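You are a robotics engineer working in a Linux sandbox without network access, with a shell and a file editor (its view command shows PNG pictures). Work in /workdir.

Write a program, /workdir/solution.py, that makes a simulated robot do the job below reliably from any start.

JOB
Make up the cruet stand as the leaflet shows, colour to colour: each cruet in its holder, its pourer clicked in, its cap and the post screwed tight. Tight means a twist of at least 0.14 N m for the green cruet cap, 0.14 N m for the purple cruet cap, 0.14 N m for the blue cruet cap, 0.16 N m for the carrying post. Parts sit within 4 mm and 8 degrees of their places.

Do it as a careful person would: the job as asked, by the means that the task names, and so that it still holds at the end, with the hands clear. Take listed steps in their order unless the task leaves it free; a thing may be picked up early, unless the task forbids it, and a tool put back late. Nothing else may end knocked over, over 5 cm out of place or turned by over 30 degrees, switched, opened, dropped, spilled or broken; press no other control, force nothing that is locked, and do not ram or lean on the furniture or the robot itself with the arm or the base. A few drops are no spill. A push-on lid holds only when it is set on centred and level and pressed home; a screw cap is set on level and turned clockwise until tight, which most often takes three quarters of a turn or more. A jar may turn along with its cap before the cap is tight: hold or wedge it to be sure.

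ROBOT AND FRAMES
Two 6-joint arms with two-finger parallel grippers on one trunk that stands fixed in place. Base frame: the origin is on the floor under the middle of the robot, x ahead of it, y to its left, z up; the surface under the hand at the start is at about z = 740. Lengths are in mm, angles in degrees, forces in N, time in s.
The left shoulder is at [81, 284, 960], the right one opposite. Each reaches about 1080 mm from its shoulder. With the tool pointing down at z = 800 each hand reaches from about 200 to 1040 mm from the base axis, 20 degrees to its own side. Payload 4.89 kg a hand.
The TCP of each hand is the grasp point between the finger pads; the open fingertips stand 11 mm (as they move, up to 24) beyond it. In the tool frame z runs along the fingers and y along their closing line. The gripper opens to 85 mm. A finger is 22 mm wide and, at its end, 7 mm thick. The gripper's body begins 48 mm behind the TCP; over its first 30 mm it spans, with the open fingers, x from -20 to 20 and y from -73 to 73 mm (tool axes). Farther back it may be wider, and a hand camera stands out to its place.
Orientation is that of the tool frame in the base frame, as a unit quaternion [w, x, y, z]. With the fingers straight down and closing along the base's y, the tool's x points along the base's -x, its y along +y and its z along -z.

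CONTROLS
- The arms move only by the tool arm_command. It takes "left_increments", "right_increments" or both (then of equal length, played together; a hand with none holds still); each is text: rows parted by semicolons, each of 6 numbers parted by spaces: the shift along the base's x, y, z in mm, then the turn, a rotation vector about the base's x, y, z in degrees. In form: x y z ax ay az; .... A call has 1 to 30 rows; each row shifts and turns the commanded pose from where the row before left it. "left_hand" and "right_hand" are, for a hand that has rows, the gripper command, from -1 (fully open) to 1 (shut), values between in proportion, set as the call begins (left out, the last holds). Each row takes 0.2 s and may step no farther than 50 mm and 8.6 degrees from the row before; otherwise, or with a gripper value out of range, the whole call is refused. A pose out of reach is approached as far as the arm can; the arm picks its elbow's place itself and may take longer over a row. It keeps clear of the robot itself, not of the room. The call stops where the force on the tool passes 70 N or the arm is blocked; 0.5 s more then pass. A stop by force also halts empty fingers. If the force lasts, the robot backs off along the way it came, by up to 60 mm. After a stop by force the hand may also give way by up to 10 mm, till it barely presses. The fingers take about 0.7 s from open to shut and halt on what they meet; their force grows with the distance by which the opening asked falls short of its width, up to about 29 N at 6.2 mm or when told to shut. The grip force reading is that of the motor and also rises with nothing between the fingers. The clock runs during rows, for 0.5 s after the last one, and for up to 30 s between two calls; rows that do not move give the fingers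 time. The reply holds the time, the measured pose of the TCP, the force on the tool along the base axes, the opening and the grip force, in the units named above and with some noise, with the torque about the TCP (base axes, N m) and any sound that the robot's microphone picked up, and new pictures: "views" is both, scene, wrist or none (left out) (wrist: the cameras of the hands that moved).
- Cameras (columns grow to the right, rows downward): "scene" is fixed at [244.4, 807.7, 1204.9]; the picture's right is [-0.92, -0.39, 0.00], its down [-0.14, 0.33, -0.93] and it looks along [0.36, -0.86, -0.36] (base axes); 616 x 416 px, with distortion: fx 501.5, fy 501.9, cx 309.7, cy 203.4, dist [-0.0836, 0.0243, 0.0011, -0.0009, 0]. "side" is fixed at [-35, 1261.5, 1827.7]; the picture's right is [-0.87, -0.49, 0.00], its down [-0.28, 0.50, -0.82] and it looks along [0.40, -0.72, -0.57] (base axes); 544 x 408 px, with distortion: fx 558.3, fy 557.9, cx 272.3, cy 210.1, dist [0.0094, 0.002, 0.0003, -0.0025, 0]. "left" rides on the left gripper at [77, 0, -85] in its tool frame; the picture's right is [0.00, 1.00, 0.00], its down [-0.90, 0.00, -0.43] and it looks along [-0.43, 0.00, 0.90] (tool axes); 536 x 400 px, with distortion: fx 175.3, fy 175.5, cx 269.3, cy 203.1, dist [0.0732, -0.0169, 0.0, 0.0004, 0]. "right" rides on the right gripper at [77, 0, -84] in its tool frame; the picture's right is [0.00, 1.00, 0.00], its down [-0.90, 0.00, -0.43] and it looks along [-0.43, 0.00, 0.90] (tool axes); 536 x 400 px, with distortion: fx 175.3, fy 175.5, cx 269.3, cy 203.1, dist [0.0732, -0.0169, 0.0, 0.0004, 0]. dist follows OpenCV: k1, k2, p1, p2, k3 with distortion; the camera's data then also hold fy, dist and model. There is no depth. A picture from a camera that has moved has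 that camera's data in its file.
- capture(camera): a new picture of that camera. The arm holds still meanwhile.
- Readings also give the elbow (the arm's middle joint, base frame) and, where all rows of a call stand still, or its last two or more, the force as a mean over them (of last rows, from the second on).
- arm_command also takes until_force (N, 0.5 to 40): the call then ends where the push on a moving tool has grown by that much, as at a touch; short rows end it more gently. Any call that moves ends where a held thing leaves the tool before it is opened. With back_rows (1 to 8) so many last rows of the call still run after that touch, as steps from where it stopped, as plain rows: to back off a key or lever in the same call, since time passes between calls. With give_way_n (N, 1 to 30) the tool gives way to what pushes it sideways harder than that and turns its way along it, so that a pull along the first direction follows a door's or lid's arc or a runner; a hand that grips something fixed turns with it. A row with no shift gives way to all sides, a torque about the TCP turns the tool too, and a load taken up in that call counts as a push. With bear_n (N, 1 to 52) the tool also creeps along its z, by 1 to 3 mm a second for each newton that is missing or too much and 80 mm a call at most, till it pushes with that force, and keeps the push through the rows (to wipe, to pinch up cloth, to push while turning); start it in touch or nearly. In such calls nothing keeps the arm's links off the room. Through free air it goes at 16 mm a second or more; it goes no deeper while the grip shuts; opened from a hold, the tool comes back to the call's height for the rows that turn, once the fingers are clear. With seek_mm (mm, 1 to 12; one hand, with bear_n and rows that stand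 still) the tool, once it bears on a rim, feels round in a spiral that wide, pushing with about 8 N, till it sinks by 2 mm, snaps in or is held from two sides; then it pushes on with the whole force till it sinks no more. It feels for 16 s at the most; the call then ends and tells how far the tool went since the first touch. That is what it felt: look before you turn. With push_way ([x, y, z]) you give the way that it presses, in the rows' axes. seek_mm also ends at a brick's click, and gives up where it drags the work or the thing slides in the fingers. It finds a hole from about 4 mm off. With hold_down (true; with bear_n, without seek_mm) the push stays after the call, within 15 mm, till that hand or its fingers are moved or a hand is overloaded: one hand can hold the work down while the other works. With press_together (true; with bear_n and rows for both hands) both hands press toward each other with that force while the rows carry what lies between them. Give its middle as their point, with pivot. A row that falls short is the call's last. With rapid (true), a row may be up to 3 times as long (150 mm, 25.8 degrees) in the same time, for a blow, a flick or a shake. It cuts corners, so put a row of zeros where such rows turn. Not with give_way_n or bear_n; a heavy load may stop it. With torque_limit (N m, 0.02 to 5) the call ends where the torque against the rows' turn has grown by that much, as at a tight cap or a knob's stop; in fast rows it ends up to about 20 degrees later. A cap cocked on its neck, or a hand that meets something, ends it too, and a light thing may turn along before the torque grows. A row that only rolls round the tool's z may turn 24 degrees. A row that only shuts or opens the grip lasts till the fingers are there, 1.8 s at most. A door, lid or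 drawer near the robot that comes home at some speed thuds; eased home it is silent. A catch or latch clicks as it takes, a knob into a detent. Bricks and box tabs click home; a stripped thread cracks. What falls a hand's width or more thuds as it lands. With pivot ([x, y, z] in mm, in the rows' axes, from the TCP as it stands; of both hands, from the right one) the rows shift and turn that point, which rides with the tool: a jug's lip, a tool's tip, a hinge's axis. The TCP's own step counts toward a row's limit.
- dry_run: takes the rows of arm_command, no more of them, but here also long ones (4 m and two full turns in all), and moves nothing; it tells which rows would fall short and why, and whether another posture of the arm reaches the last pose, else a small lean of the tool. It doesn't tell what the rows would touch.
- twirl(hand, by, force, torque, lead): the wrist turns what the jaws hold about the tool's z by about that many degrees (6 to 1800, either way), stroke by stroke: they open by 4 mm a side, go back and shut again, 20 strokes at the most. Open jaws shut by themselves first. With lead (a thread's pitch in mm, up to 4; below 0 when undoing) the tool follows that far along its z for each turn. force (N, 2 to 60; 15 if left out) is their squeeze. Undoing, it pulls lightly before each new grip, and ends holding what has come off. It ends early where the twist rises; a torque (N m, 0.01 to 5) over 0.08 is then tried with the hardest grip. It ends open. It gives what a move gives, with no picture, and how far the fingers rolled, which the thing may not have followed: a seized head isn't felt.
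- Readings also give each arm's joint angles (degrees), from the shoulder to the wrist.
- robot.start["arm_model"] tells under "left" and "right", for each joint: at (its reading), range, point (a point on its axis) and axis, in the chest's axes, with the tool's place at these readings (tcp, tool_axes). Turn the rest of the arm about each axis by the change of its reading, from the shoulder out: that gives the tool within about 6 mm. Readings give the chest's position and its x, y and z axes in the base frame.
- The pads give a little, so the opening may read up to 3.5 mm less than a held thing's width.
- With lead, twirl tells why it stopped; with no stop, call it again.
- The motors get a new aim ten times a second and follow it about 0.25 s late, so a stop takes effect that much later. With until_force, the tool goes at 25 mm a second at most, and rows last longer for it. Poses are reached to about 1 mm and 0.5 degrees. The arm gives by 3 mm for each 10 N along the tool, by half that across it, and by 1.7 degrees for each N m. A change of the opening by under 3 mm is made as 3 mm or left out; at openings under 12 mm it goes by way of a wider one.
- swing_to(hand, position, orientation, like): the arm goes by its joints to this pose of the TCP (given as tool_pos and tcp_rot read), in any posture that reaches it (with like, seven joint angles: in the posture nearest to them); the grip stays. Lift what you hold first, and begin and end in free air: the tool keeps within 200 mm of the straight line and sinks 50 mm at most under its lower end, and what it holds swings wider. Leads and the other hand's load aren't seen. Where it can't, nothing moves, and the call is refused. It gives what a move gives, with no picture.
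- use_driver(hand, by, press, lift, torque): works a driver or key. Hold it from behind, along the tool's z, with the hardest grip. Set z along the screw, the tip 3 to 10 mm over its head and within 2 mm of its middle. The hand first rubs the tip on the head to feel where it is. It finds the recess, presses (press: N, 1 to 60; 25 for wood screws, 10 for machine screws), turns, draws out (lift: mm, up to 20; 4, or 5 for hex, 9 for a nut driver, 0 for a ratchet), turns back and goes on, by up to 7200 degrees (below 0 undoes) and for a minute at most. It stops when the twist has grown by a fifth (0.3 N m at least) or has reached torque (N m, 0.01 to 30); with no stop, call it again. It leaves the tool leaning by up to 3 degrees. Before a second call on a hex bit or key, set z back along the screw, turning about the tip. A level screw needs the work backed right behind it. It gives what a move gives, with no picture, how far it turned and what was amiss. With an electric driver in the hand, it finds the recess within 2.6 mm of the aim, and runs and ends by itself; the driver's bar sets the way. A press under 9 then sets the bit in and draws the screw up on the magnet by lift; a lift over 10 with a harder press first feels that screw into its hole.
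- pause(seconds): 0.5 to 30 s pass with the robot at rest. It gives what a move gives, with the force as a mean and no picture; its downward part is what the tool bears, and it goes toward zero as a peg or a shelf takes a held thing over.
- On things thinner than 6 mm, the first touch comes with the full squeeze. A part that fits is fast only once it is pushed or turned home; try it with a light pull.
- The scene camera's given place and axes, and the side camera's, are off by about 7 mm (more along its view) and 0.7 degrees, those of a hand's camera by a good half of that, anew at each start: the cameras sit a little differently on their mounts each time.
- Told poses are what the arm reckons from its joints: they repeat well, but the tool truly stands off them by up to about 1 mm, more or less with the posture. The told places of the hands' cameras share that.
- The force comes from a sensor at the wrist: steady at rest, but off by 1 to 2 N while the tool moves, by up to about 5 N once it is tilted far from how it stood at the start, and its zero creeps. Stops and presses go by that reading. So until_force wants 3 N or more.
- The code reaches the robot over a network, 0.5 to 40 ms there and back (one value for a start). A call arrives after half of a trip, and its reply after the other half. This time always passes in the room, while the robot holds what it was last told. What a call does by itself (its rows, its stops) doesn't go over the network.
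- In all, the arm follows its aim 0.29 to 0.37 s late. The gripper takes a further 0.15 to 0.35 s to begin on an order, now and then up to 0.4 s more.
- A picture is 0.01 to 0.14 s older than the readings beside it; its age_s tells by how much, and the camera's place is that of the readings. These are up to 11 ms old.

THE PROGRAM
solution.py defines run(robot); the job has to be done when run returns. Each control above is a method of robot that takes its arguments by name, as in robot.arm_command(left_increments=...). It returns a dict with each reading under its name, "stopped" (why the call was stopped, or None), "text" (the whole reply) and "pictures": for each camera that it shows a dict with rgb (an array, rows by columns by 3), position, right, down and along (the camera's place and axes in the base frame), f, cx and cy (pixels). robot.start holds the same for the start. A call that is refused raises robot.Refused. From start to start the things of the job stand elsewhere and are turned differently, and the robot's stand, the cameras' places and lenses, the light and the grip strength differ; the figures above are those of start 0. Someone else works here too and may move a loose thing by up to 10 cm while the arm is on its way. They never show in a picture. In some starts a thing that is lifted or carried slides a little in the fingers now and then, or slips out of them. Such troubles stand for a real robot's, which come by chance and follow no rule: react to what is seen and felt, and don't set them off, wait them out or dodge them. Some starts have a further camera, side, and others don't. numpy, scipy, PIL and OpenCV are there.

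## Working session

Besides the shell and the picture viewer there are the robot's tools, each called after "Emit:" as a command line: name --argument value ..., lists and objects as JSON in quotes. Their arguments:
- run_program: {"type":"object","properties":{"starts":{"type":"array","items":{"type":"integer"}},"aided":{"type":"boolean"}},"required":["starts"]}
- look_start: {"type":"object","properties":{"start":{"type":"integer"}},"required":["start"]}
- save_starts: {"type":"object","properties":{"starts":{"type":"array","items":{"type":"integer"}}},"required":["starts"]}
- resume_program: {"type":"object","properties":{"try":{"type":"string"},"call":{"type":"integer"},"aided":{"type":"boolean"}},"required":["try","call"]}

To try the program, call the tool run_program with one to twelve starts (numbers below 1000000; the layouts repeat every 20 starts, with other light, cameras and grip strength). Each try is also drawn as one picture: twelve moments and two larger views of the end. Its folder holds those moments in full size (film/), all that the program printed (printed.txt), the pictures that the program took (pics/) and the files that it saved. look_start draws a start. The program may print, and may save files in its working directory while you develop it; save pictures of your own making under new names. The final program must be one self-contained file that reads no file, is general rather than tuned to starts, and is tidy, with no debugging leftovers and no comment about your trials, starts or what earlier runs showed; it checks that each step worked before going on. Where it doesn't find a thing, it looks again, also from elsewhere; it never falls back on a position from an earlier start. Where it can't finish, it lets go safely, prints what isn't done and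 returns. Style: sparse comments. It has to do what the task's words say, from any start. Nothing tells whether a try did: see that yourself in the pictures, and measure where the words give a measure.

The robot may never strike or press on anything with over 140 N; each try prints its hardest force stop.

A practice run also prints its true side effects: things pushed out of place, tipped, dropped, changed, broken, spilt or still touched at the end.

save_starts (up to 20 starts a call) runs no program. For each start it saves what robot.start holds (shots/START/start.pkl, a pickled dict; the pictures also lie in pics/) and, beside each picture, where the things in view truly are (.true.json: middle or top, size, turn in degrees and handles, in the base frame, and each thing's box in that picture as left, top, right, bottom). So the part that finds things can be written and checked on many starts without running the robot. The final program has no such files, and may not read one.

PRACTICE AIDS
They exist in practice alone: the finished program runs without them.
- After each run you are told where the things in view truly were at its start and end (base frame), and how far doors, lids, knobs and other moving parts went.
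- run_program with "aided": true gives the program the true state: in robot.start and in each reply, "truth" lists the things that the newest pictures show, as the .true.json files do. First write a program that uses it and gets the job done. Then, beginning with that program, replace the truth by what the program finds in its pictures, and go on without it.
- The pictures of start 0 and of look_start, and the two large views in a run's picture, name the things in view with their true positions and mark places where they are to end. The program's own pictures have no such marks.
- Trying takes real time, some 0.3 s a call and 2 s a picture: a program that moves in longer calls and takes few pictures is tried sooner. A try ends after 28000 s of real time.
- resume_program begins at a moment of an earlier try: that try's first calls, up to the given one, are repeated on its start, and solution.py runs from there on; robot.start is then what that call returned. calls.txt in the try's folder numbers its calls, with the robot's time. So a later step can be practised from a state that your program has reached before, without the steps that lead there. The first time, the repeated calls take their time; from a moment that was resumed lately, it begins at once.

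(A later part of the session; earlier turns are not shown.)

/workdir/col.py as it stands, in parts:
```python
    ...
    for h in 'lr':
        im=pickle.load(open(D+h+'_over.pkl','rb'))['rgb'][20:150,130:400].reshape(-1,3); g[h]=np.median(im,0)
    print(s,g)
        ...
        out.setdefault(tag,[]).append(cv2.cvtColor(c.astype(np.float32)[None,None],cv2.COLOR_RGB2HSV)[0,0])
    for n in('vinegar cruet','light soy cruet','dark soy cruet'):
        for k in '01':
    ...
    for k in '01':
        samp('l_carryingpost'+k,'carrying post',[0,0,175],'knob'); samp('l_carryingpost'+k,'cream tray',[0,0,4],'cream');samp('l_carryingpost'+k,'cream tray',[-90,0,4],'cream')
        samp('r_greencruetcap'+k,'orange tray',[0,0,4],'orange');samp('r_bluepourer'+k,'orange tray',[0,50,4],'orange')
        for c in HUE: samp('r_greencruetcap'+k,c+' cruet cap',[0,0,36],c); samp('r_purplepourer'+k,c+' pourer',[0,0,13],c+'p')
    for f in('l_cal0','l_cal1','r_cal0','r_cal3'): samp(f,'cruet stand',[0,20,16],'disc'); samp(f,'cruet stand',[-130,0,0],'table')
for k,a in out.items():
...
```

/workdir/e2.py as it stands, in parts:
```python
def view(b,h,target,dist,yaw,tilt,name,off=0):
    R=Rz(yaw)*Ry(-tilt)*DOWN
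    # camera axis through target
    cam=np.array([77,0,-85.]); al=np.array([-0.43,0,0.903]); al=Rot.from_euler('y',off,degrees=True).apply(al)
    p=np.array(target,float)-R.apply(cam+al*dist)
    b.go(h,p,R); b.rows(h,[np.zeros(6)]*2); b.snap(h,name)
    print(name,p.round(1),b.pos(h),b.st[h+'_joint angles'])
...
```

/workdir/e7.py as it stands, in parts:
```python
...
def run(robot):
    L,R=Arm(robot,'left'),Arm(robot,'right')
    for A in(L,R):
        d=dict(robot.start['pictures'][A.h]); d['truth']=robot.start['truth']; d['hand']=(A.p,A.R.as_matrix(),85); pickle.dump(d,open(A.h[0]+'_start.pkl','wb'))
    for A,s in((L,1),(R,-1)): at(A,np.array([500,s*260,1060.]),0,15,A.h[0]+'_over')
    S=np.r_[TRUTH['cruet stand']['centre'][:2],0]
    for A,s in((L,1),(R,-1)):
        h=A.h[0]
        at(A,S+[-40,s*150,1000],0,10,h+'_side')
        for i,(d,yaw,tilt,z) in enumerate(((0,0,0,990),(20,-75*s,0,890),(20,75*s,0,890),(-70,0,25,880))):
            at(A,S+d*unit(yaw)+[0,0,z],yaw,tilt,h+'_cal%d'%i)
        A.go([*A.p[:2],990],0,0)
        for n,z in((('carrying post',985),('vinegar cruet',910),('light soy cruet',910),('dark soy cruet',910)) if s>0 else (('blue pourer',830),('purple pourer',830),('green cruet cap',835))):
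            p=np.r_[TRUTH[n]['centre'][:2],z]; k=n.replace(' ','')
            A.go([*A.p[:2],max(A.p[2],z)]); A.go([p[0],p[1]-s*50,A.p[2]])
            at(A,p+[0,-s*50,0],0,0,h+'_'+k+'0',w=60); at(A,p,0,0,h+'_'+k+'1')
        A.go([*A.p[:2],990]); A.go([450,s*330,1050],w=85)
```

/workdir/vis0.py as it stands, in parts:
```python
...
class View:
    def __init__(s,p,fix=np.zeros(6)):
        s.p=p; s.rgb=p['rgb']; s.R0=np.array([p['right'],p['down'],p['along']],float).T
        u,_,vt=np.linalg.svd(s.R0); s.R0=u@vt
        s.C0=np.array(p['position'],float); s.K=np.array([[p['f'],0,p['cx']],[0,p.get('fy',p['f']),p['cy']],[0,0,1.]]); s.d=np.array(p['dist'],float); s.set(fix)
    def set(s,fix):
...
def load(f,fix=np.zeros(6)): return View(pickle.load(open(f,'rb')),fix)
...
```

```bash
cd /workdir; cat > p1.py <<'E'
"""Make up the cruet stand: cruets into their holders, pourers clicked in, caps and post screwed tight.

Lengths are in mm and angles in degrees. Every part is found by fitting its shape to the hand cameras' pictures.
"""
from dataclasses import dataclass, field
from functools import lru_cache

import cv2
import numpy as np
from scipy.spatial.transform import Rotation

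TABLE = 740.0
UP = np.array([0.0, 0.0, 1.0])
HOLDER_BEARINGS = {"blue": 0, "green": 120, "purple": 240}
HOLDER_RADIUS, STAND_DECK = 58.0, 16.0
CONTENTS = {"blue": "amber", "green": "dark", "purple": "dark"}

# Hue, its tolerance, and the ranges of saturation and of brightness, with the table top taken as white.
TINTS = {
    "blue": (221, 24, (0.27, 2), (0.12, 9)),
    "green": (142, 36, (0.27, 2), (0.12, 9)),
    "purple": (272, 26, (0.27, 2), (0.12, 9)),
    "amber": (38, 8, (0.42, 2), (0.35, 9)),
    "orange": (25, 8, (0.40, 2), (0.45, 9)),
    "cream": (40, 14, (0.14, 0.40), (0.55, 9)),
    "red": (10, 12, (0.36, 2), (0.04, 0.75)),
    "dark": (0, 360, (-1, 2), (-1, 0.52)),
    "white": (0, 360, (-1, 0.24), (0.40, 9)),
}


class Trouble(Exception):
    """A step went wrong; it may be tried again."""


# ---------------------------------------------------------------- geometry

def spin(vector):
    return Rotation.from_rotvec(np.asarray(vector, float), degrees=True).as_matrix()


def turn(yaw):
    return spin([0, 0, yaw])


def wrap(angle, period=360):
    return (angle + period / 2) % period - period / 2


def bearing(vector):
    return float(np.degrees(np.arctan2(vector[1], vector[0])))


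def length(vector):
    return float(np.linalg.norm(vector))


def ramp(value, width):
    return np.clip(value / width + 0.5, 0, 1)


def block(xs, ys, zs):
    """All combinations of the coordinates; with two of each, the corners of a box."""
    return np.array([(x, y, z) for x in xs for y in ys for z in zs], float)


def post(half, bottom, top):
    return block((-half, half), (-half, half), (bottom, top))


def lathe(*rings, count=24):
    a = np.linspace(0, 2 * np.pi, count, endpoint=False)
    return np.vstack([np.c_[r * np.cos(a), r * np.sin(a), np.full(count, z)] for r, z in rings])


def fourfold(points):
    return [points @ turn(yaw).T for yaw in (0, 90, 180, 270)]


def box_axes(box):
    edges = box[[4, 2, 1]] - box[0]
    size = np.linalg.norm(edges, axis=1)
    return edges / size[:, None], size


def hidden(points, eye, boxes, margin=1.5):
    """Which points have one of the boxes between them and the eye."""
    covered = np.zeros(len(points), bool)
    for box in boxes:
        axes, size = box_axes(box)
        start, way = axes @ (eye - box[0]), (points - eye) @ axes.T + 1e-9
        a, b = (-margin - start) / way, (size + margin - start) / way
        enter, leave = np.minimum(a, b).max(1), np.maximum(a, b).min(1)
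        covered |= (enter < leave) & (enter < 1) & (leave > 0)
    return covered


def gap(points, boxes):
    """The least distance from the points to the boxes, below zero inside."""
    least = np.inf
    for box in boxes:
        axes, size = box_axes(box)
        out = np.abs((points - box[0]) @ axes.T - size / 2) - size / 2
        distance = np.linalg.norm(out.clip(0), axis=1) + out.max(1).clip(None, 0)
        least = min(least, distance.min(initial=np.inf))
    return least


# ---------------------------------------------------------------- the parts

@dataclass
class Shape:
    """A part in its own frame: origin under its middle, z up along its axis."""
    height: float
    width: float
    skins: list  # tint, convex pieces, the way they face
    probes: list  # tint, points, weight: a coarse template for the search
    boxes: list
    period: float = 0  # turn after which it looks the same; 0 if round
    lies: bool = False
    blind: list = field(default_factory=list)  # its own boxes that cover its skins

    def __post_init__(self):
        clouds = []
        for box in self.boxes:
            counts = np.ceil(box_axes(box)[1] / 7).astype(int) + 1
            grid = block(*(np.linspace(0, 1, n) for n in counts))
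            points = box[0] + grid[(grid % 1 == 0).any(1)] @ (box[[4, 2, 1]] - box[0])
            if not self.period or box[0, 0] == -box[7, 0] == -100:
                points[:, :2] *= np.minimum(1, box[7, 0] / np.hypot(points[:, :1], points[:, 1:2]).clip(1))
            clouds.append(points)
        self.cloud = np.vstack(clouds)


def stand_shape():
    skins, probes, boxes = [], [], [post(100, 0, STAND_DECK), post(4, STAND_DECK, 36)]
    for colour, yaw in HOLDER_BEARINGS.items():
        def around(points):
            return [(p + [HOLDER_RADIUS, 0, 0]) @ turn(yaw).T for p in fourfold(points)]
        walls = around(block((23.8, 26.9), (-26.9, 26.9), (STAND_DECK, 36)))
        skins.append((colour, walls, None))
        probes += [(colour, np.vstack(around(block([25], (-18, 0, 18), [28]))), 0.4),
                   (colour, np.vstack(around(block([42], (-18, 18), [28]))), -0.3)]
        boxes += walls
    return Shape(36, 200, skins, probes, boxes, period=360)


def cruet_shape(colour):
    def on_face(half, bottom, top):
        return fourfold(block([22.6], (-half, half), (bottom, top)))
    body = np.vstack(fourfold(block([21.6], (-19.6, 19.6), (0, 82.5))))
    skins = [(CONTENTS[colour], [body, lathe((20.6, 82.5), (13, 93))], None)]
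    for way, low, high, middle in zip(fourfold(np.array([1.0, 0, 0])), on_face(18, 31.5, 38.7),
                                      on_face(18, 63.7, 71.3), on_face(16, 38.7, 63.7)):
        skins += [(colour, [low, high], way), ("white", [middle], way)]
    probes = [(CONTENTS[colour], np.vstack(fourfold(block([17], (-16, 0), [80]))), 0.7),
              (CONTENTS[colour], np.vstack(fourfold(block([32], (-20, 20), [80]))), -0.5),
              (colour, np.vstack(fourfold(block([22.6], (-12, 0, 12), (36, 68)))), 2.0)]
    neck = post(12.5, 90, 113)
    return Shape(113, 45, skins, probes, [post(22.5, 0, 83), neck], period=90, lies=True, blind=[neck])


def round_shape(tint, pieces, core, shell, bare=()):
    solids = [lathe(*rings) for rings in pieces]
    boxes = [post(s[:, 0].max(), s[:, 2].min(), s[:, 2].max()) for s in solids] + list(bare)
    probes = [(tint, lathe(*core, count=6), 1.0), (tint, lathe(*shell, count=8), -1.0)]
    corners = np.vstack(boxes)
    return Shape(corners[:, 2].max(), 2 * corners[:, 0].max(), [(tint, solids, None)], probes, boxes, lies=True)


def pourer_shape(colour):
    pieces = [((6.4, 0), (7.9, 2), (7.9, 9)), ((11.3, 9), (11.3, 17.5)), ((5.2, 17.5), (2.5, 29))]
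    return round_shape(colour, pieces, core=((4, 3), (8, 13), (1, 23)), shell=((13, 0), (16, 13), (9, 26)))


def cap_shape(colour):
    return round_shape(colour, [((17, 0), (17, 39), (16, 40))], core=((12, 6), (12, 34)), shell=((24, 6), (24, 34)))


def post_shape():
    knob = ((12, 150), (15.75, 154), (15.75, 186), (12, 190))
    return round_shape("red", [knob], core=((10, 158), (10, 182)), shell=((23, 158), (23, 182)),
                       bare=(post(9.5, 0, 25), post(4, 25, 150)))


def tray_shape(tint, height):
    outer = np.vstack(fourfold(block([110], (-100, 100), (0, height))) + fourfold(block([107], [107], (0, height))))
    probes = [(tint, np.vstack(fourfold(block([100], (-90, -30, 30, 90), [8]))), 1.0),
              (tint, np.vstack(fourfold(block([122], (-90, -30, 30, 90), [8]))), -1.0)]
    rims = fourfold(block((106, 110), (-110, 110), (0, height)))
    return Shape(height, 220, [(tint, [outer], None)], probes, rims, period=90)


class Thing:
    def __init__(self, name, shape):
        self.name, self.shape = name, shape
        self.pos, self.rot = None, np.eye(3)

    def world(self, points):
        return np.asarray(points, float) @ self.rot.T + self.pos

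    def at(self, height):
        return self.world([0, 0, height])

    @property
    def boxes(self):
        return [self.world(box) for box in self.shape.boxes]

    @property
    def middle(self):
        return self.at(self.shape.height / 2)

    @property
    def lean(self):
        return float(np.degrees(np.arccos(np.clip(self.rot[2, 2], -1, 1))))


def fingertip(opening):
    """How far the fingertips stand beyond the TCP."""
    return np.sqrt(57 ** 2 - (opening / 2 - 5.4) ** 2) - 32.7


def hand_boxes(opening):
    """The fingers, gripper, camera and wrist, in the tool frame."""
    tip, half = fingertip(opening), opening / 2
    finger = [block((-11, 11), (half, half + 8), (tip - 22, tip)),
              block((-12, 12), (half, half + 18), (tip - 40, tip - 22)),
              block((-19, 19), (max(half - 12, 0), 56 + half * 0.42), (-90, tip - 40))]
    return finger + [box * [1, -1, 1] for box in finger] + [
        block((-20, 20), (-40, 40), (-80, -48)), block((-40, 40), (-45, 45), (-290, -78)),
        block((-57, -30), (-18, 18), (-120, -79)), block((62, 99), (-14, 14), (-115, -81))]


# ---------------------------------------------------------------- seeing

class Camera:
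    """What is learnt about a hand camera: its white, and how it sits off its told place."""

    def __init__(self, rgb):
        self.white = np.median(rgb[20:150, 130:400].reshape(-1, 3), 0).astype(np.float32)
        self.error = np.zeros(6)


class Shot:
    def __init__(self, picture, camera, hand):
        self.camera, self.hand = camera, hand
        self.image = picture["rgb"].astype(np.float32) / camera.white
        self.hsv = cv2.cvtColor(cv2.GaussianBlur(self.image, (0, 0), 0.8), cv2.COLOR_RGB2HSV)
        self.focal = np.array([picture["f"], picture.get("fy", picture["f"])])
        self.centre = np.array([picture["cx"], picture["cy"]])
        self.dist = picture.get("dist", [0] * 5)
        u, _, vt = np.linalg.svd(np.array([picture["right"], picture["down"], picture["along"]], float).T)
        self.told = np.array(picture["position"], float), u @ vt
        self.tints = {}

    def pose(self):
        (eye, axes), error = self.told, self.camera.error
        return eye + axes @ error[:3], axes @ spin(error[3:])

    def plane(self, points):
        eye, axes = self.pose()
        local = (points - eye) @ axes
        return (local[:, :2] / local[:, 2:].clip(1)).clip(-1.6, 1.6)

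    def project(self, points):
        x, y = self.plane(points).T
        k1, k2, p1, p2, k3 = self.dist
        r = np.minimum(x * x + y * y, 3.4)
        gain = 1 + r * (k1 + r * (k2 + r * k3))
        return np.c_[x * gain + 2 * p1 * x * y + p2 * (r + 2 * x * x),
                     y * gain + 2 * p2 * x * y + p1 * (r + 2 * y * y)] * self.focal + self.centre

    def shows(self, points, boxes=()):
        pixels = self.project(points)
        inside = ((pixels > 6) & (pixels < np.array(self.image.shape[1::-1]) - 7)).all(1)
        return inside & ~hidden(points, self.pose()[0], self.hand[:-1] + list(boxes))

    def tint(self, name):
        if name not in self.tints:
            hue, spread, (pale, vivid), (dim, bright) = TINTS[name]
            h, s, v = self.hsv.transpose(2, 0, 1)
            self.tints[name] = (ramp(spread - np.abs(wrap(h - hue)), spread / 2)
                                * ramp(np.minimum(s - pale, vivid - s), 0.16)
                                * ramp(v - dim, 0.08) * ramp(bright - v, 0.25)).astype(np.float32)
        return self.tints[name]

    def outline(self, pieces):
        """Points on the joint silhouette of convex pieces, and its outward normals in the picture."""
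        hulls = []
        for piece in pieces:
            flat = self.plane(piece) * self.focal
            ring = cv2.convexHull(flat.astype(np.float32), returnPoints=False).ravel()
            sides = np.roll(flat[ring], -1, 0) - flat[ring]
            lengths = np.linalg.norm(sides, axis=1) + 1e-9
            hulls.append((piece[ring], flat[ring], sides, lengths, sides[:, ::-1] * [1, -1] / lengths[:, None]))
        points, normals = [], []
        for hull in hulls:
            corners, flat, sides, lengths, outward = hull
            starts = np.r_[0, np.cumsum(lengths)]
            along = np.arange(1, starts[-1], max(2, starts[-1] / 150))
            i = np.searchsorted(starts, along) - 1
            share = ((along - starts[i]) / lengths[i])[:, None]
            free = np.ones(len(i), bool)
            for other in hulls:
                for step in (0.3, 2.0) if other is not hull else ():
                    beside = flat[i] + sides[i] * share + step * outward[i]
                    free &= (beside @ other[4].T - (other[4] * other[1]).sum(1)).max(1) > 0
            points.append((corners[i] + (np.roll(corners, -1, 0)[i] - corners[i]) * share)[free])
            normals.append(outward[i][free])
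        return np.vstack(points), np.vstack(normals)

    def edges(self, tint, pixels, normals, reach):
        """How far along each normal the tint ends, and whether it does so within reach."""
        steps = np.arange(-reach - 2, reach + 2.01, 0.5)
        line = (pixels[:, None] + normals[:, None] * steps[:, None]).astype(np.float32)
        colours = cv2.remap(self.image, line, None, cv2.INTER_CUBIC)
        tinted = cv2.remap(self.tint(tint), line, None, cv2.INTER_LINEAR)
        slope = np.linalg.norm(colours[:, 6:-2] - colours[:, 2:-6], axis=2)
        drop = ((tinted[:, :-8] + tinted[:, 1:-7]) / 2 - tinted[:, 8:]).clip(0)
        rows, best = np.arange(len(pixels)), np.argmax(slope * drop, 1)
        found = drop[rows, best] > 0.25
        for climb in (True, True, False):
            best = best.clip(1, slope.shape[1] - 2)
            a, b, c = near = [slope[rows, best + i] for i in (-1, 0, 1)]
            best = best + (np.argmax(near, 0) - 1) * climb
        return steps[4:-4][best] + np.clip((a - c) / np.minimum(a - 2 * b + c, -1e-6), -2, 2) / 4, found


def match(things, shots, others, reach):
    """Outline points of the things with the edges found near them, and the number of points in view."""
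    matches, in_view = [], 0
    for shot in shots:
        eye = shot.pose()[0]
        for thing in things:
            cover = [box for other in [*others, *things] if other is not thing for box in other.boxes]
            cover += [thing.world(box) for box in thing.shape.blind]
            for tint, pieces, way in thing.shape.skins:
                pieces = [thing.world(piece) for piece in pieces]
                sight = eye - pieces[0].mean(0)
                if way is not None and sight @ thing.rot @ way < 0.3 * length(sight):
                    continue
                points, normals = shot.outline(pieces)
                seen = shot.shows(points, [box for box in cover if box[:, 2].max() > points[:, 2].min(initial=0)])
                if seen.any():
                    points, normals = points[seen], normals[seen]
                    pixels = shot.project(points)
                    offsets, found = shot.edges(tint, pixels, normals, reach)
                    targets = (pixels * normals).sum(1) + offsets
                    matches.append((shot, points[found], normals[found], targets[found]))
                    in_view += len(points)
    return matches, in_view


def fit(things, shots, others, give, reaches=(5, 3, 2), axes=np.eye(3), camera=None):
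    """Move the things, as one body, onto their edges; returns the share of their outline that agrees.

    give holds the likely shift along and turn about the axes. A given camera's error is fitted as well.
    """
    pivot, homes = things[0].middle, [(thing.pos, thing.rot) for thing in things]
    scale = np.r_[give, [4, 4, 4, 0.5, 0.5, 0.5] if camera else []].astype(float)
    first_error = camera.error if camera else None

    def apply(x):
        shift, rot = axes @ (x * scale)[:3], spin(axes @ (x * scale)[3:6])
        if camera:
            camera.error = first_error + (x * scale)[6:]
        return rot, pivot + shift - rot @ pivot

    def misses(x):
        rot, shift = apply(x)
        return np.concatenate([(shot.project(points @ rot.T + shift) * normals).sum(1) - targets
                               for shot, points, normals, targets in matches])

    x, quality = np.zeros(len(scale)), 0.0
    for reach in reaches:
        rot, shift = apply(x)
        matches, in_view = match(things, shots, others, reach)
        if sum(len(m[1]) for m in matches) < 12:
            return 0.0
        matches = [(shot, (points - shift) @ rot, normals, targets) for shot, points, normals, targets in matches]
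        miss = misses(x)
        slopes = np.array([(misses(x + d) - miss) / 0.01 if s else 0 * miss
                           for s, d in zip(scale, np.eye(len(x)) * 0.01)]).T
        step = np.zeros(len(x))
        for spread in reach * np.array([1, 0.5, 0.3, 0.2, 0.2, 0.2]):
            weighted = slopes.T / (1 + ((miss + slopes @ step) / spread) ** 2)
            step = -np.linalg.solve(weighted @ slopes + np.eye(len(x)), weighted @ miss + x)
        x = x + step
        quality = np.exp(-misses(x) ** 2 / 1.5).sum() / in_view
        rot, shift = apply(x)
        for thing, (pos, home_rot) in zip(things, homes):
            thing.pos, thing.rot = rot @ pos + shift, rot @ home_rot
    return float(quality)


def guesses(shape, shots, centre, span, step, lying):
    """The poses on the table at which the shape's template answers best, over all pictures."""
    pad = int(np.ceil(max(np.abs(points).max() for _, points, _ in shape.probes) * 1.5 / step))
    xs, ys = (centre[i] + step * np.arange(-span[i] // step - pad, span[i] // step + pad + 1) for i in (0, 1))
    grid = np.stack(np.meshgrid(xs, ys, [0.0], indexing="ij"), -1).reshape(-1, 3)
    coarse = grid.reshape(len(xs), len(ys), 3)[::3, ::3]

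    @lru_cache(None)
    def views(z):
        def fine(values):
            values = values.reshape(*coarse.shape[:2], -1).astype(np.float32)
            zoom = np.float32([[3, 0, 0], [0, 3, 0]])
            return cv2.warpAffine(values, zoom, (len(ys), len(xs)), borderMode=cv2.BORDER_REPLICATE)
        points = coarse.reshape(-1, 3) + z * UP
        return [(shot, fine(shot.project(points)), fine(shot.shows(points))) for shot in shots]

    @lru_cache(None)
    def layer(tint, z):
        total = sum(cv2.remap(shot.tint(tint), pixels, None, cv2.INTER_LINEAR) * seen for shot, pixels, seen in views(z))
        return total / np.maximum(sum(seen for _, _, seen in views(z)), min(2, len(shots)))

    if lying:
        rots = [turn(yaw) @ spin([0, 90, 0]) for yaw in range(0, 360, 15 if shape.height < 60 else 6)]
    else:
        rots = [turn(yaw) for yaw in np.arange(0, shape.period or 1, 5 if shape.width > 100 else 10)]
    level = TABLE + 2 + (shape.width if lying else shape.height) / 2
    scores = np.zeros((len(rots), len(xs) - 2 * pad, len(ys) - 2 * pad), np.float32)
    for score, rot in zip(scores, rots):
        for tint, points, weight in shape.probes:
            for x, y, z in (points - shape.height / 2 * UP) @ rot.T:
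                i, j = pad + round(x / step), pad + round(y / step)
                score += weight / len(points) * layer(tint, 4 * round((level + z) / 4))[i:, j:][:len(score), :score.shape[1]]
    best, poses, clear = scores.max(0), [], round(20 / step)
    while len(poses) < 4 and best.max() > max(0.12, 0.55 * scores.max()):
        i, j = np.unravel_index(best.argmax(), best.shape)
        answers = scores[:, i, j]
        rot = rots[answers.argmax()]
        for rot in [rot, turn(180) @ rot][:1 + lying]:
            poses.append((np.array([xs[i + pad], ys[j + pad], level]) - rot[:, 2] * shape.height / 2, rot, best[i, j]))
        best[max(i - clear, 0):i + clear + 1, max(j - clear, 0):j + clear + 1] = 0
    return poses
E
cat > off.py <<'E'
import pickle,glob,time,importlib,sys,numpy as np,cv2
from p1 import *
np.set_printoptions(precision=2,suppress=True,linewidth=190)
NAMES={'blue cruet':'vinegar cruet','green cruet':'light soy cruet','purple cruet':'dark soy cruet','stand':'cruet stand','post':'carrying post'}
def tname(n): return NAMES.get(n,n.replace(' cap',' cruet cap'))
def shot(f,cam):
    d=pickle.load(open(f,'rb')); p,R,w=d['hand']; s=Shot(d,cam,[b@np.array(R).T+p for b in hand_boxes(w)]); s.d=d; s.name=f.split('/')[-1][:-4]; s.T={t['name']:t for t in d.get('truth') or []}; return s
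def loadrun(D):
    cams={h:Camera(pickle.load(open(D+h+'_over.pkl','rb'))['rgb']) for h in 'lr'}
    S={}
    for f in sorted(glob.glob(D+'[lr]_*.pkl')): s=shot(f,cams[f.split('/')[-1][0]]); S[s.name]=s
    T={}
    for s in S.values(): T.update(s.T)
    return cams,S,T
def things():
    o=[Thing('stand',stand_shape())]
    o+=[Thing(c+' cruet',cruet_shape(c)) for c in CONTENTS]+[Thing('post',post_shape())]+[Thing(c+' cap',cap_shape(c)) for c in CONTENTS]+[Thing(c+' pourer',pourer_shape(c)) for c in CONTENTS]+[Thing('orange tray',tray_shape('orange',14)),Thing('cream tray',tray_shape('cream',24))]
    return {t.name:t for t in o}
def err(t,T):
    r=T.get(tname(t.name))
    if r is None or t.pos is None: return np.full(4,np.nan)
    if t.lean>45: a=wrap(bearing(-t.rot[:,2])-r['yaw'])
    else: a=wrap(bearing(t.rot[:,0])-r['yaw']-90,t.shape.period) if t.shape.period else 0
    if abs(t.lean-r['tilt'])>30: a=999
    return np.r_[t.middle-r['centre'],a]
def draw(shot,ts,others=(),sc=4,pad=15,crop=True):
    M,n=match(ts,[shot],others,2); pts=np.vstack([shot.project(t.world(np.vstack([p for _,ps,_ in t.shape.skins for p in ps]))) for t in ts])
    x0,y0=np.clip(pts.min(0).astype(int)-pad,0,380); x1,y1=np.maximum(pts.max(0).astype(int)+pad,[x0+10,y0+10])
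    if not crop: x0=y0=0;x1=y1=999
    im=cv2.resize(np.clip(shot.image[y0:y1,x0:x1,::-1]*170,0,255).astype(np.uint8),None,fx=sc,fy=sc,interpolation=cv2.INTER_CUBIC)
    P=lambda p:tuple(np.round((p-[x0,y0]+.5)*sc-.5).astype(int))
    for t in ts:
        for _,ps,way in t.shape.skins:
            ps=[t.world(p) for p in ps]; s=shot.pose()[0]-ps[0].mean(0)
            if way is not None and s@t.rot@way<.3*length(s): continue
            for p in shot.project(shot.outline(ps)[0]): cv2.circle(im,P(p),0,(0,0,255),-1)
    for _,p,nn,tg in M:
        px=shot.project(p)
        for a,b,c in zip(px,nn,tg): cv2.circle(im,P(a),0,(0,255,255),-1); cv2.circle(im,P(a+b*(c-a@b)),0,(255,255,255),-1)
    return np.ascontiguousarray(im[::-1,::-1])
def tile(ims,cols,out):
    H=max(i.shape[0] for i in ims); W=max(i.shape[1] for i in ims)
    ims=[cv2.copyMakeBorder(i,0,H-i.shape[0],0,W-i.shape[1],0) for i in ims]
    while len(ims)%cols: ims.append(ims[0]*0)
    cv2.imwrite(out,np.vstack([np.hstack(ims[i:i+cols]) for i in range(0,len(ims),cols)]))
E
cat > t1.py <<'E'
from off import *
fixes={}
for s in range(41,53):
    cams,S,T=loadrun('runs/009_start%d/'%s); W=things(); st=W['stand']; t0=time.time()
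    sh=[S['l_over'],S['r_over']]
    G=guesses(st.shape,sh,(650,0),(350,450),4,False); t1=time.time()
    st.pos,st.rot,sc=G[0]; e0=err(st,T); q=fit([st],sh,[],(10,10,3,0,0,8))
    print(s,'n',len(G),'sc %.2f'%sc,e0,'q %.2f'%q,err(st,T),'%.1f %.1f'%(t1-t0,time.time()-t1))
    for h in 'lr':
        t1=time.time(); sh=[S[h+'_'+k] for k in('cal0','cal1','cal2','cal3','side')]
        st.pos[2]=740
        q=fit([st],sh,[],(10,10,3,0,0,5),(8,5,3,2,2),camera=cams[h]); print('    ',h,'q %.2f'%q,err(st,T),cams[h].error,'%.1f'%(time.time()-t1))
        fixes[s,h]=cams[h].error
pickle.dump(fixes,open('fixes.pkl','wb'))
ims=[]
for k in('l_over','l_vinegarcruet0','r_cal1'):
    sh=S[k]; im=np.clip(sh.image[:,:,::-1]*170,0,255).astype(np.uint8); eye,ax=sh.pose()
    g=block(np.linspace(-1.6,1.6,500),np.linspace(-1.2,1.2,400),[1])*600@ax.T+eye; px=sh.project(g[hidden(g,eye,sh.hand[:-1])]).astype(int); px=px[(px>=0).all(1)&(px<[536,400]).all(1)]
    im[px[:,1],px[:,0],2]=120; ims.append(im[::-1,::-1])
tile(ims,3,'v/a.png')
E
python t1.py
```

```text
41 n 1 sc 0.99 [-5. -2.  2.  0.] q 0.84 [-1.09 -2.58 -3.11 -0.13] 0.2 0.0
     l q 0.76 [-0.65  0.69 -1.81  0.26] [ 0.42 -1.61 -2.48 -0.38  0.41 -0.08] 0.3
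     r q 0.75 [-1.02  0.27 -1.68  0.28] [ 1.44 -0.18  4.5  -0.12  0.49 -0.15] 0.3
42 n 1 sc 0.96 [-4. -4.  2.  1.] q 0.76 [-3.97 -2.89  0.82  0.32] 0.1 0.0
     l q 0.77 [-0.19 -0.49 -1.27  0.15] [ 2.7   1.5  -1.32 -0.31  0.32  0.21] 0.3
     r q 0.76 [-0.55 -1.54 -1.91 -0.18] [-0.63 -0.99 -1.44 -0.05 -0.23  0.54] 0.3
43 n 1 sc 0.59 [ 0.  7.  2. -1.] q 0.77 [  4.78   0.66 -12.71  -0.12] 0.1 0.0
     l q 0.74 [ 0.64 -0.55 -1.39  0.09] [ -0.27  -0.03 -11.18  -0.39  -0.08  -0.4 ] 0.3
     r q 0.75 [ 0.26 -0.6  -1.36 -0.19] [ 4.89 -0.83  0.96  0.02  0.2   0.2 ] 0.3
44 n 1 sc 0.60 [-1.  2.  2.  1.] q 0.68 [ 5.99  0.42 -4.78  0.48] 0.1 0.0
     l q 0.72 [ 2.27  0.49 -0.39  0.49] [-2.9  -1.42 -4.17 -0.    0.14 -0.15] 0.3
     r q 0.70 [ 1.11  0.83 -1.7   0.33] [ 0.28 -0.29 -5.46 -0.11 -0.01  0.02] 0.3
45 n 1 sc 0.69 [-10.   1.   2.   1.] q 0.80 [ 1.08 -1.15 -8.48 -0.65] 0.1 0.0
     l q 0.75 [ 0.95  0.9  -1.43 -0.26] [-0.65  3.78 -1.13  0.23  0.02 -0.35] 0.3
     r q 0.75 [-0.24  1.08 -1.64 -0.22] [ 1.96 -1.36 -4.77 -0.62  0.07 -0.05] 0.3
46 n 1 sc 0.84 [-1.  1.  2.  1.] q 0.54 [ 3.13 -1.42 -5.23  0.45] 0.1 0.0
     l q 0.76 [ 0.91 -1.09 -0.59 -0.38] [-1.04 -1.28 -4.49  0.11  0.14 -0.05] 0.3
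     r q 0.72 [ 1.59 -1.94 -0.9  -0.57] [1.31 4.3  6.74 0.24 0.25 0.19] 0.3
47 n 1 sc 0.77 [-5.  2.  2. -1.] q 0.59 [-2.11 -0.81 -6.48 -0.23] 0.1 0.0
     l q 0.76 [-0.25  0.92 -1.54  0.02] [-0.19  3.69  1.03 -0.02  0.01 -0.13] 0.2
     r q 0.74 [-1.    0.   -1.13 -0.1 ] [ 1.67  3.05 -5.66  0.17 -0.01 -0.54] 0.2
48 n 1 sc 0.87 [-3. -3.  2.  2.] q 0.80 [-2.43 -1.58 -0.89  0.15] 0.1 0.0
     l q 0.73 [-0.05 -0.34 -1.03  0.18] [-0.95 -2.33  1.73 -0.42  0.18 -0.02] 0.2
     r q 0.69 [-0.08 -0.69 -0.27  0.  ] [ 0.09  0.17 -1.48 -0.33 -0.15 -0.31] 0.2
49 n 1 sc 0.77 [ 4. -6.  2. -1.] q 0.47 [ 8.12 -5.96  0.68  0.41] 0.1 0.0
     l q 0.69 [ 1.38  0.19 -1.96 -0.  ] [-0.75 -4.98  1.44  0.18  0.27  0.33] 0.2
     r q 0.74 [ 1.19 -0.35 -1.34 -0.5 ] [ 0.34  2.82 -4.81  0.35  0.12  0.27] 0.2
50 n 1 sc 0.78 [-4.  1.  2. -2.] q 0.74 [-1.28 -0.49 -4.49  0.14] 0.1 0.0
     l q 0.74 [-0.27 -0.54 -0.78  0.08] [-0.99  5.5  -5.17  0.37  0.34 -0.05] 0.2
     r q 0.70 [ 0.8  -0.6   0.17 -0.18] [-0.42  1.37 -1.24  0.1  -0.02  0.96] 0.2
51 n 1 sc 0.97 [ 3. -4.  2. -2.] q 0.75 [ 1.82 -5.68 -0.04  0.14] 0.1 0.0
     l q 0.76 [-0.42  0.21 -1.67  0.46] [-3.21 -0.08  0.18  0.21  0.64  0.5 ] 0.2
     r q 0.75 [-0.4  -0.48 -1.24  0.44] [ 0.11 -0.74 -4.71  0.19  0.37  0.11] 0.2
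52 n 1 sc 0.85 [-5. -6.  2.  0.] q 0.64 [-3.73 -5.14 -3.29 -0.72] 0.1 0.0
     l q 0.71 [ 0.37  0.34 -1.57 -0.57] [-1.59  0.79  8.57 -0.32  0.22  0.06] 0.2
     r q 0.70 [ 0.2   0.2  -1.12 -0.28] [ 2.77 -0.19 -6.95 -0.22 -0.22  0.27] 0.3
```

View /workdir/v/a.png

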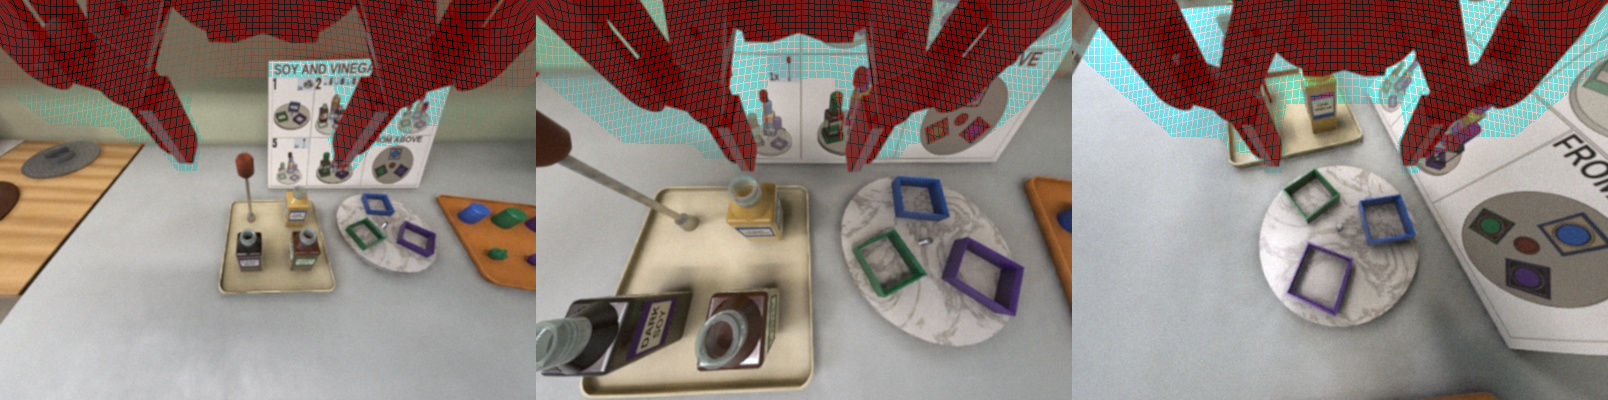

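```bash
cd /workdir; cat > t2.py <<'E'
from off import *
import p1
from scipy.optimize import minimize
def shp(ro,ri,z0,z1,rad):
    skins=[]
    for colour,yaw in HOLDER_BEARINGS.items():
        skins.append((colour,[(p+[rad,0,0])@turn(yaw).T for p in fourfold(block((ri,ro),(-ro,ro),(z0,z1)))],None))
    s=stand_shape(); s.skins=skins; return s
data=[]
for s in range(41,53):
    cams,S,T=loadrun('runs/009_start%d/'%s)
    for h in 'lr':
        st=Thing('stand',stand_shape()); r=T['cruet stand']; st.pos=np.r_[r['centre'][:2],740]; st.rot=turn(r['yaw']+90)
        sh=[S[h+'_'+k] for k in('cal0','cal1','cal2','cal3','side')]
        fit([st],sh,[],(10,10,0,0,0,5),(8,5,3,2,2),camera=cams[h]); data.append((st,sh,cams[h],T))
def ev(p,pr=False,gz=0):
    sp=shp(*p); Q=[];E=[]
    for st,sh,cam,T in data:
        st.shape=sp; st.pos[2]=740; Q.append(fit([st],sh,[],(10,10,gz,0,0,5),(2,2),camera=cam)); E.append(err(st,T))
    E=np.array(E); print(np.array(p),'q %.3f'%np.mean(Q),E.mean(0),E.std(0),flush=True); return E
p0=np.array([26.9,23.8,16,36,58.])
ev(p0)
for i,d in enumerate((.4,.4,1,1,.4)):
    for sg in(1,-1): p=p0.copy(); p[i]+=d*sg; ev(p)
ev(p0)
tile([draw(data[6][1][i],[data[6][0]],sc=5,pad=5) for i in(1,3)],2,'v/a.png')
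E
python t2.py
```

```text
[26.9 23.8 16.  36.  58. ] q 0.729 [ 0.22 -0.13  0.   -0.01] [0.84 0.76 0.   0.33]
[27.3 23.8 16.  36.  58. ] q 0.714 [ 0.21 -0.14  0.   -0.02] [0.84 0.77 0.   0.35]
[26.5 23.8 16.  36.  58. ] q 0.715 [ 0.31 -0.09  0.   -0.  ] [0.85 0.75 0.   0.34]
[26.9 24.2 16.  36.  58. ] q 0.734 [ 0.19 -0.09  0.   -0.  ] [0.87 0.74 0.   0.33]
[26.9 23.4 16.  36.  58. ] q 0.715 [ 0.25 -0.19  0.   -0.01] [0.84 0.77 0.   0.33]
[26.9 23.8 17.  36.  58. ] q 0.724 [ 0.21 -0.09  0.    0.02] [0.85 0.75 0.   0.33]
[26.9 23.8 15.  36.  58. ] q 0.720 [ 0.26 -0.16  0.   -0.03] [0.84 0.76 0.   0.33]
[26.9 23.8 16.  37.  58. ] q 0.714 [ 0.22 -0.16  0.   -0.02] [0.85 0.76 0.   0.36]
[26.9 23.8 16.  35.  58. ] q 0.734 [ 0.24 -0.1   0.    0.  ] [0.85 0.75 0.   0.32]
[26.9 23.8 16.  36.  58.4] q 0.724 [ 0.28 -0.14  0.   -0.01] [0.85 0.76 0.   0.34]
[26.9 23.8 16.  36.  57.6] q 0.724 [ 0.18 -0.13  0.   -0.02] [0.85 0.75 0.   0.33]
[26.9 23.8 16.  36.  58. ] q 0.729 [ 0.22 -0.13  0.   -0.01] [0.84 0.76 0.   0.33]
```

View /workdir/v/a.png

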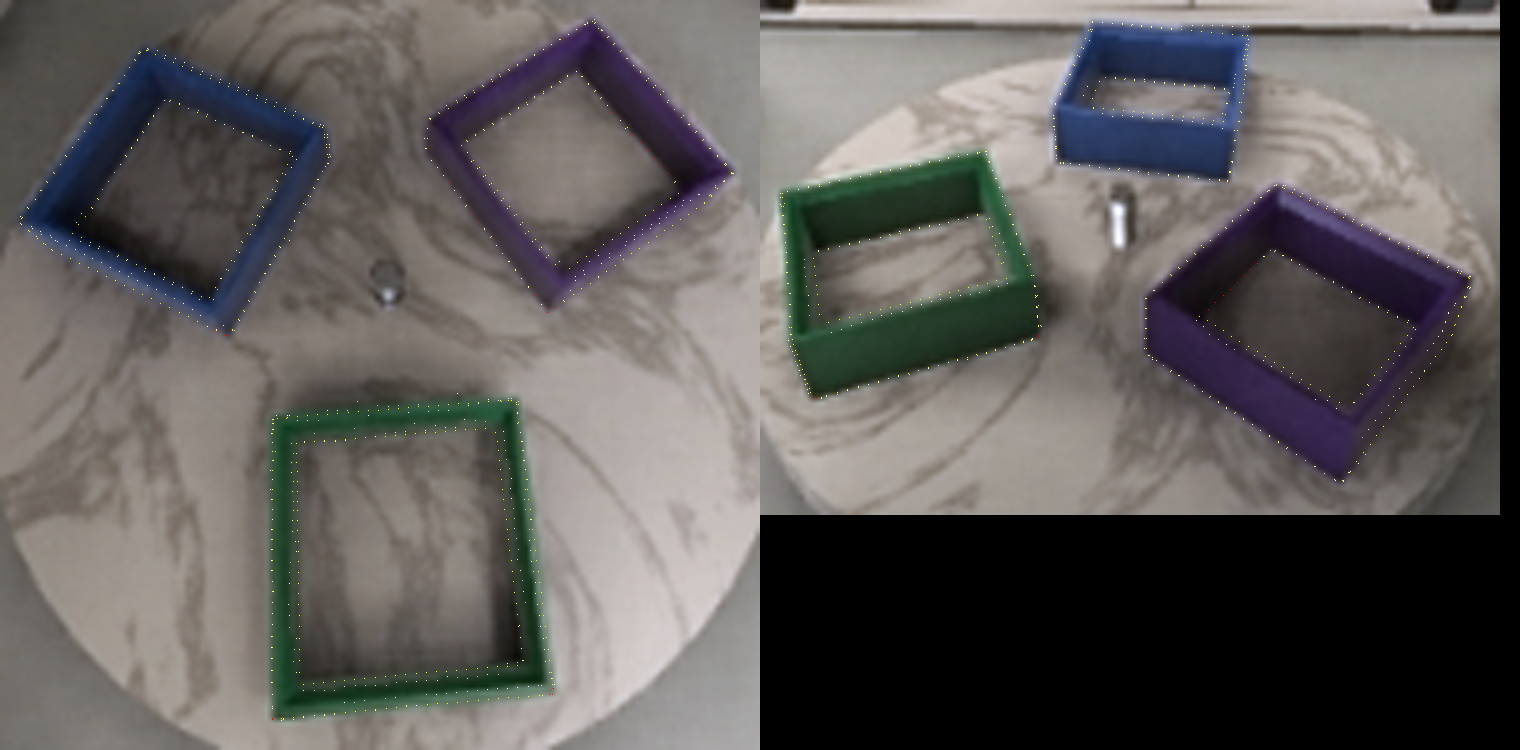

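```bash
cd /workdir; cat > t3.py <<'E'
from off import *
import copy
for s in (41,44,46,49):
    cams,S,T=loadrun('runs/009_start%d/'%s)
    for h in 'lr':
        st=Thing('stand',stand_shape()); r=T['cruet stand']; st.pos=np.r_[r['centre'][:2],740]; st.rot=turn(r['yaw']+90)
        sh=[S[h+'_'+k] for k in('cal0','cal1','cal2','cal3','side')]
        q=fit([st],sh,[],(10,10,0,0,0,5),(8,5,3,2,2),camera=cams[h]); print(s,h,'q %.2f'%q,err(st,T),'f',sh[0].focal,sh[0].centre,sh[0].dist, [x.d['age_s'] for x in sh])
        for x in sh+[S[h+'_over'],S[h+'_start']]:
            t=copy.copy(st); q=fit([t],[x],[],(10,10,5,0,0,5),(3,2,2)); print('     ',x.name,'q %.2f'%q,err(t,T)-err(st,T))
        f0=sh[0].focal.copy(); o=[]
        for k in(.98,.99,1,1.01,1.02):
            for x in sh: x.focal=f0*k
            o.append(fit([st],sh,[],(10,10,0,0,0,5),(3,2,2),camera=cams[h]))
        print('   focal',np.round(o,3)*100)
E
python t3.py
```

```text
41 l q 0.75 [-0.72  0.68  0.    0.35] f [175.3 175.5] [269.3 203.1] [ 0.07 -0.02  0.    0.    0.  ] [0.049, 0.046, 0.018, 0.048, 0.051]
      l_cal0 q 0.83 [ 0.07 -0.03 -0.31  0.08]
      l_cal1 q 0.74 [ 0.2  -0.48 -0.18 -0.16]
      l_cal2 q 0.64 [ 0.36  0.54 -0.99  0.21]
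      l_cal3 q 0.86 [-0.76  0.12  0.29 -0.09]
      l_side q 0.89 [-0.16  0.22  0.4  -0.18]
      l_over q 0.88 [ 0.16  0.2  -0.52 -0.21]
      l_start q 0.90 [ 0.44  0.08 -0.34 -0.05]
   focal [73.9 74.4 74.8 75.3 75.4]
41 r q 0.73 [-1.09  0.27  0.    0.26] f [175.3 175.5] [269.3 203.1] [ 0.07 -0.02  0.    0.    0.  ] [0.031, 0.028, 0.023, 0.03, 0.032]
      r_cal0 q 0.84 [-0.01  0.   -0.01 -0.05]
      r_cal1 q 0.64 [ 0.41  0.43 -0.94  0.11]
      r_cal2 q 0.72 [ 0.31 -0.49 -0.53 -0.07]
      r_cal3 q 0.88 [-0.83  0.07  0.35 -0.09]
      r_side q 0.81 [-0.23 -0.34  0.6  -0.08]
      r_over q 0.84 [ 0.05 -0.73  0.1   0.06]
      r_start q 0.81 [ 0.26 -0.79  0.08  0.08]
   focal [72.9 73.4 73.4 73.7 74.5]
44 l q 0.72 [2.26 0.49 0.   0.52] f [175.3 175.5] [269.3 203.1] [ 0.07 -0.02  0.    0.    0.  ] [0.023, 0.041, 0.025, 0.053, 0.027]
      l_cal0 q 0.82 [ 0.11  0.02 -0.65  0.04]
      l_cal1 q 0.68 [-0.03 -0.22  0.09 -0.18]
      l_cal2 q 0.62 [ 0.53  0.52 -2.13  0.09]
      l_cal3 q 0.79 [-0.68  0.04  0.61  0.06]
      l_side q 0.87 [-0.26  0.31  0.54 -0.06]
      l_over q 0.90 [ 0.71 -0.27 -0.32 -0.04]
      l_start q 0.78 [ 0.46  0.33 -0.29 -0.02]
   focal [71.9 72.5 72.3 72.4 72.2]
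44 r q 0.70 [1.03 0.85 0.   0.28] f [175.3 175.5] [269.3 203.1] [ 0.07 -0.02  0.    0.    0.  ] [0.02, 0.038, 0.032, 0.05, 0.034]
      r_cal0 q 0.78 [-0.02 -0.1  -0.11 -0.01]
      r_cal1 q 0.63 [ 0.58  0.51 -1.76  0.04]
      r_cal2 q 0.65 [ 0.12 -0.21  0.28 -0.1 ]
      r_cal3 q 0.80 [-0.81  0.11  0.32 -0.02]
      r_side q 0.80 [-0.29 -0.43  0.91  0.15]
      r_over q 0.79 [ 0.23 -0.14 -1.12 -0.03]
      r_start q 0.70 [ 0.34  0.15 -1.23 -0.12]
   focal [68.4 69.5 69.7 69.9 70.1]
46 l q 0.76 [ 0.88 -1.08  0.   -0.34] f [175.3 175.5] [269.3 203.1] [ 0.07 -0.02  0.    0.    0.  ] [0.048, 0.025, 0.022, 0.033, 0.033]
      l_cal0 q 0.83 [ 0.07 -0.08 -0.29 -0.  ]
      l_cal1 q 0.72 [ 0.11 -0.29 -0.33 -0.08]
      l_cal2 q 0.64 [ 0.39  0.33 -1.44  0.17]
      l_cal3 q 0.83 [-0.63  0.11  0.51 -0.09]
      l_side q 0.90 [-0.1   0.11  0.17 -0.1 ]
      l_over q 0.85 [ 0.06  0.28 -1.31  0.05]
      l_start q 0.73 [-0.41  0.15 -1.52 -0.21]
   focal [75.2 75.6 76.  76.5 76.8]
46 r q 0.72 [ 1.55 -1.94  0.   -0.61] f [175.3 175.5] [269.3 203.1] [ 0.07 -0.02  0.    0.    0.  ] [0.031, 0.041, 0.038, 0.026, 0.039]
      r_cal0 q 0.69 [ 0.05 -0.42 -0.55  0.1 ]
      r_cal1 q 0.68 [ 0.16  0.24 -0.77  0.21]
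      r_cal2 q 0.72 [ 0.22 -0.28 -0.45 -0.13]
      r_cal3 q 0.81 [-0.82 -0.02  0.6  -0.18]
      r_side q 0.76 [-0.17 -0.02  0.42  0.1 ]
      r_over q 0.71 [ 0.74  1.46 -1.85  0.13]
      r_start q 0.65 [ 0.15  1.32 -1.67  0.13]
   focal [70.3 71.2 71.7 71.8 71.8]
49 l q 0.68 [1.32 0.06 0.   0.11] f [175.3 175.5] [269.3 203.1] [ 0.07 -0.02  0.    0.    0.  ] [0.089, 0.077, 0.083, 0.071, 0.063]
      l_cal0 q 0.64 [ 0.4   0.2  -0.58  0.05]
      l_cal1 q 0.73 [-0.   -0.18  0.23 -0.17]
      l_cal2 q 0.57 [ 0.82  0.28 -1.67  0.25]
      l_cal3 q 0.76 [-0.86  0.27  0.2  -0.1 ]
      l_side q 0.83 [ 0.1  -0.24 -0.41 -0.07]
      l_over q 0.82 [ 1.15 -1.7  -1.99  0.17]
      l_start q 0.64 [ 0.84 -0.25 -1.72  0.08]
   focal [67.4 67.8 68.  68.3 67.4]
49 r q 0.74 [ 1.11 -0.36  0.   -0.51] f [175.3 175.5] [269.3 203.1] [ 0.07 -0.02  0.    0.    0.  ] [0.078, 0.066, 0.092, 0.07, 0.07]
      r_cal0 q 0.81 [ 0.29  0.23 -0.55  0.16]
      r_cal1 q 0.66 [ 0.46  0.48 -1.14 -0.14]
      r_cal2 q 0.80 [ 0.11  0.    0.23 -0.11]
      r_cal3 q 0.76 [-1.08 -0.21  0.64 -0.08]
      r_side q 0.77 [-0.24 -0.5   0.55  0.17]
      r_over q 0.76 [ 0.35 -0.16 -0.72  0.11]
      r_start q 0.65 [ 1.75  0.35 -1.07  0.09]
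   focal [73.7 74.1 74.3 74.1 73.3]
```

```bash
cd /workdir; cat > t2.py <<'E'
from off import *
import copy
def shp(ro,ri,z1,c,cz,ro2,z0):
    skins=[]
    w=np.vstack([block((ri,ro),(-ro,ro),[z0]),block([ri],(-ri,ri),[z1-cz]),block((ri+c,ro2),(-ro2,ro2),[z1])])
    for colour,yaw in HOLDER_BEARINGS.items():
        skins.append((colour,[(p+[58,0,0])@turn(yaw).T for p in fourfold(w)],None))
    s=stand_shape(); s.skins=skins; return s
data=[]
for s in range(41,53,2):
    cams,S,T=loadrun('runs/009_start%d/'%s)
    for h in 'lr':
        st=Thing('stand',stand_shape()); r=T['cruet stand']; st.pos=np.r_[r['centre'][:2],740]; st.rot=turn(r['yaw']+90)
        sh=[S[h+'_'+k] for k in('cal0','cal1','cal2','cal3','side')]
        fit([st],sh,[],(10,10,0,0,0,5),(8,5,3,2,2),camera=cams[h]); data.append((st,sh,cams[h],T))
def ev(p,pr=False,gz=0):
    sp=shp(*p); Q=[];E=[];V=[]
    for st,sh,cam,T in data:
        st.shape=sp; st.pos[2]=740; Q.append(fit([st],sh,[],(10,10,gz,0,0,5),(2,2),camera=cam)); E.append(err(st,T))
        if pr:
            v=[]
            for x in sh: t=copy.copy(st); fit([t],[x],[],(10,10,5,0,0,5),(3,2,2)); v.append(t.pos-st.pos)
            V.append(v)
    E=np.array(E)
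    if pr: print(np.array(p),'q %.3f'%np.mean(Q),E.mean(0),E.std(0),'\n',np.mean(V,0).ravel(),flush=True)
    return np.mean(Q)
p=np.array([26.9,23.8,36,1,3,26.9,16]); best=ev(p,1)
for it in range(3):
  for i,d in enumerate((.3,.3,.5,.7,2,.3,.5)):
    for sg in(1,-1):
        q=p.copy(); q[i]+=d*sg; v=ev(q)
        if v>best: best,p=v,q; break
  ev(p,1)
ev(p,1,3)
E
python t2.py
```

```text
[26.9 23.8 36.   1.   3.  26.9 16. ] q 0.751 [-0.02  0.16  0.    0.03] [0.79 0.56 0.   0.31] 
 [ 0.08  0.02 -0.05  0.24  0.14 -0.5   0.4   0.19 -0.78 -0.78 -0.02  0.32 -0.09 -0.11  0.12]
[26.9 23.8 35.5  1.7  3.  26.9 15.5] q 0.758 [0.01 0.16 0.   0.04] [0.79 0.56 0.   0.31] 
 [ 0.08  0.03 -0.07  0.2   0.13 -0.5   0.34  0.18 -0.84 -0.64 -0.03  0.37 -0.05 -0.12  0.06]
[26.9 23.8 35.5  1.7  3.  26.9 15. ] q 0.758 [0.03 0.17 0.   0.03] [0.79 0.57 0.   0.31] 
 [ 0.02  0.03 -0.11  0.17  0.13 -0.5   0.32  0.17 -0.88 -0.51 -0.03  0.33 -0.   -0.1  -0.09]
[26.9 23.8 35.   1.7  3.  26.9 15. ] q 0.760 [0.04 0.17 0.   0.04] [0.79 0.56 0.   0.3 ] 
 [ 0.04  0.03 -0.1   0.16  0.13 -0.52  0.29  0.17 -0.86 -0.51 -0.03  0.38 -0.05 -0.13  0.06]
[26.9 23.8 35.   1.7  3.  26.9 15. ] q 0.763 [ 0.07  0.19 -0.59  0.03] [0.79 0.58 0.31 0.29] 
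 [-0.01  0.02 -0.07  0.1   0.15 -0.49  0.21  0.14 -0.84 -0.41 -0.04  0.43 -0.05 -0.13  0.07]
```

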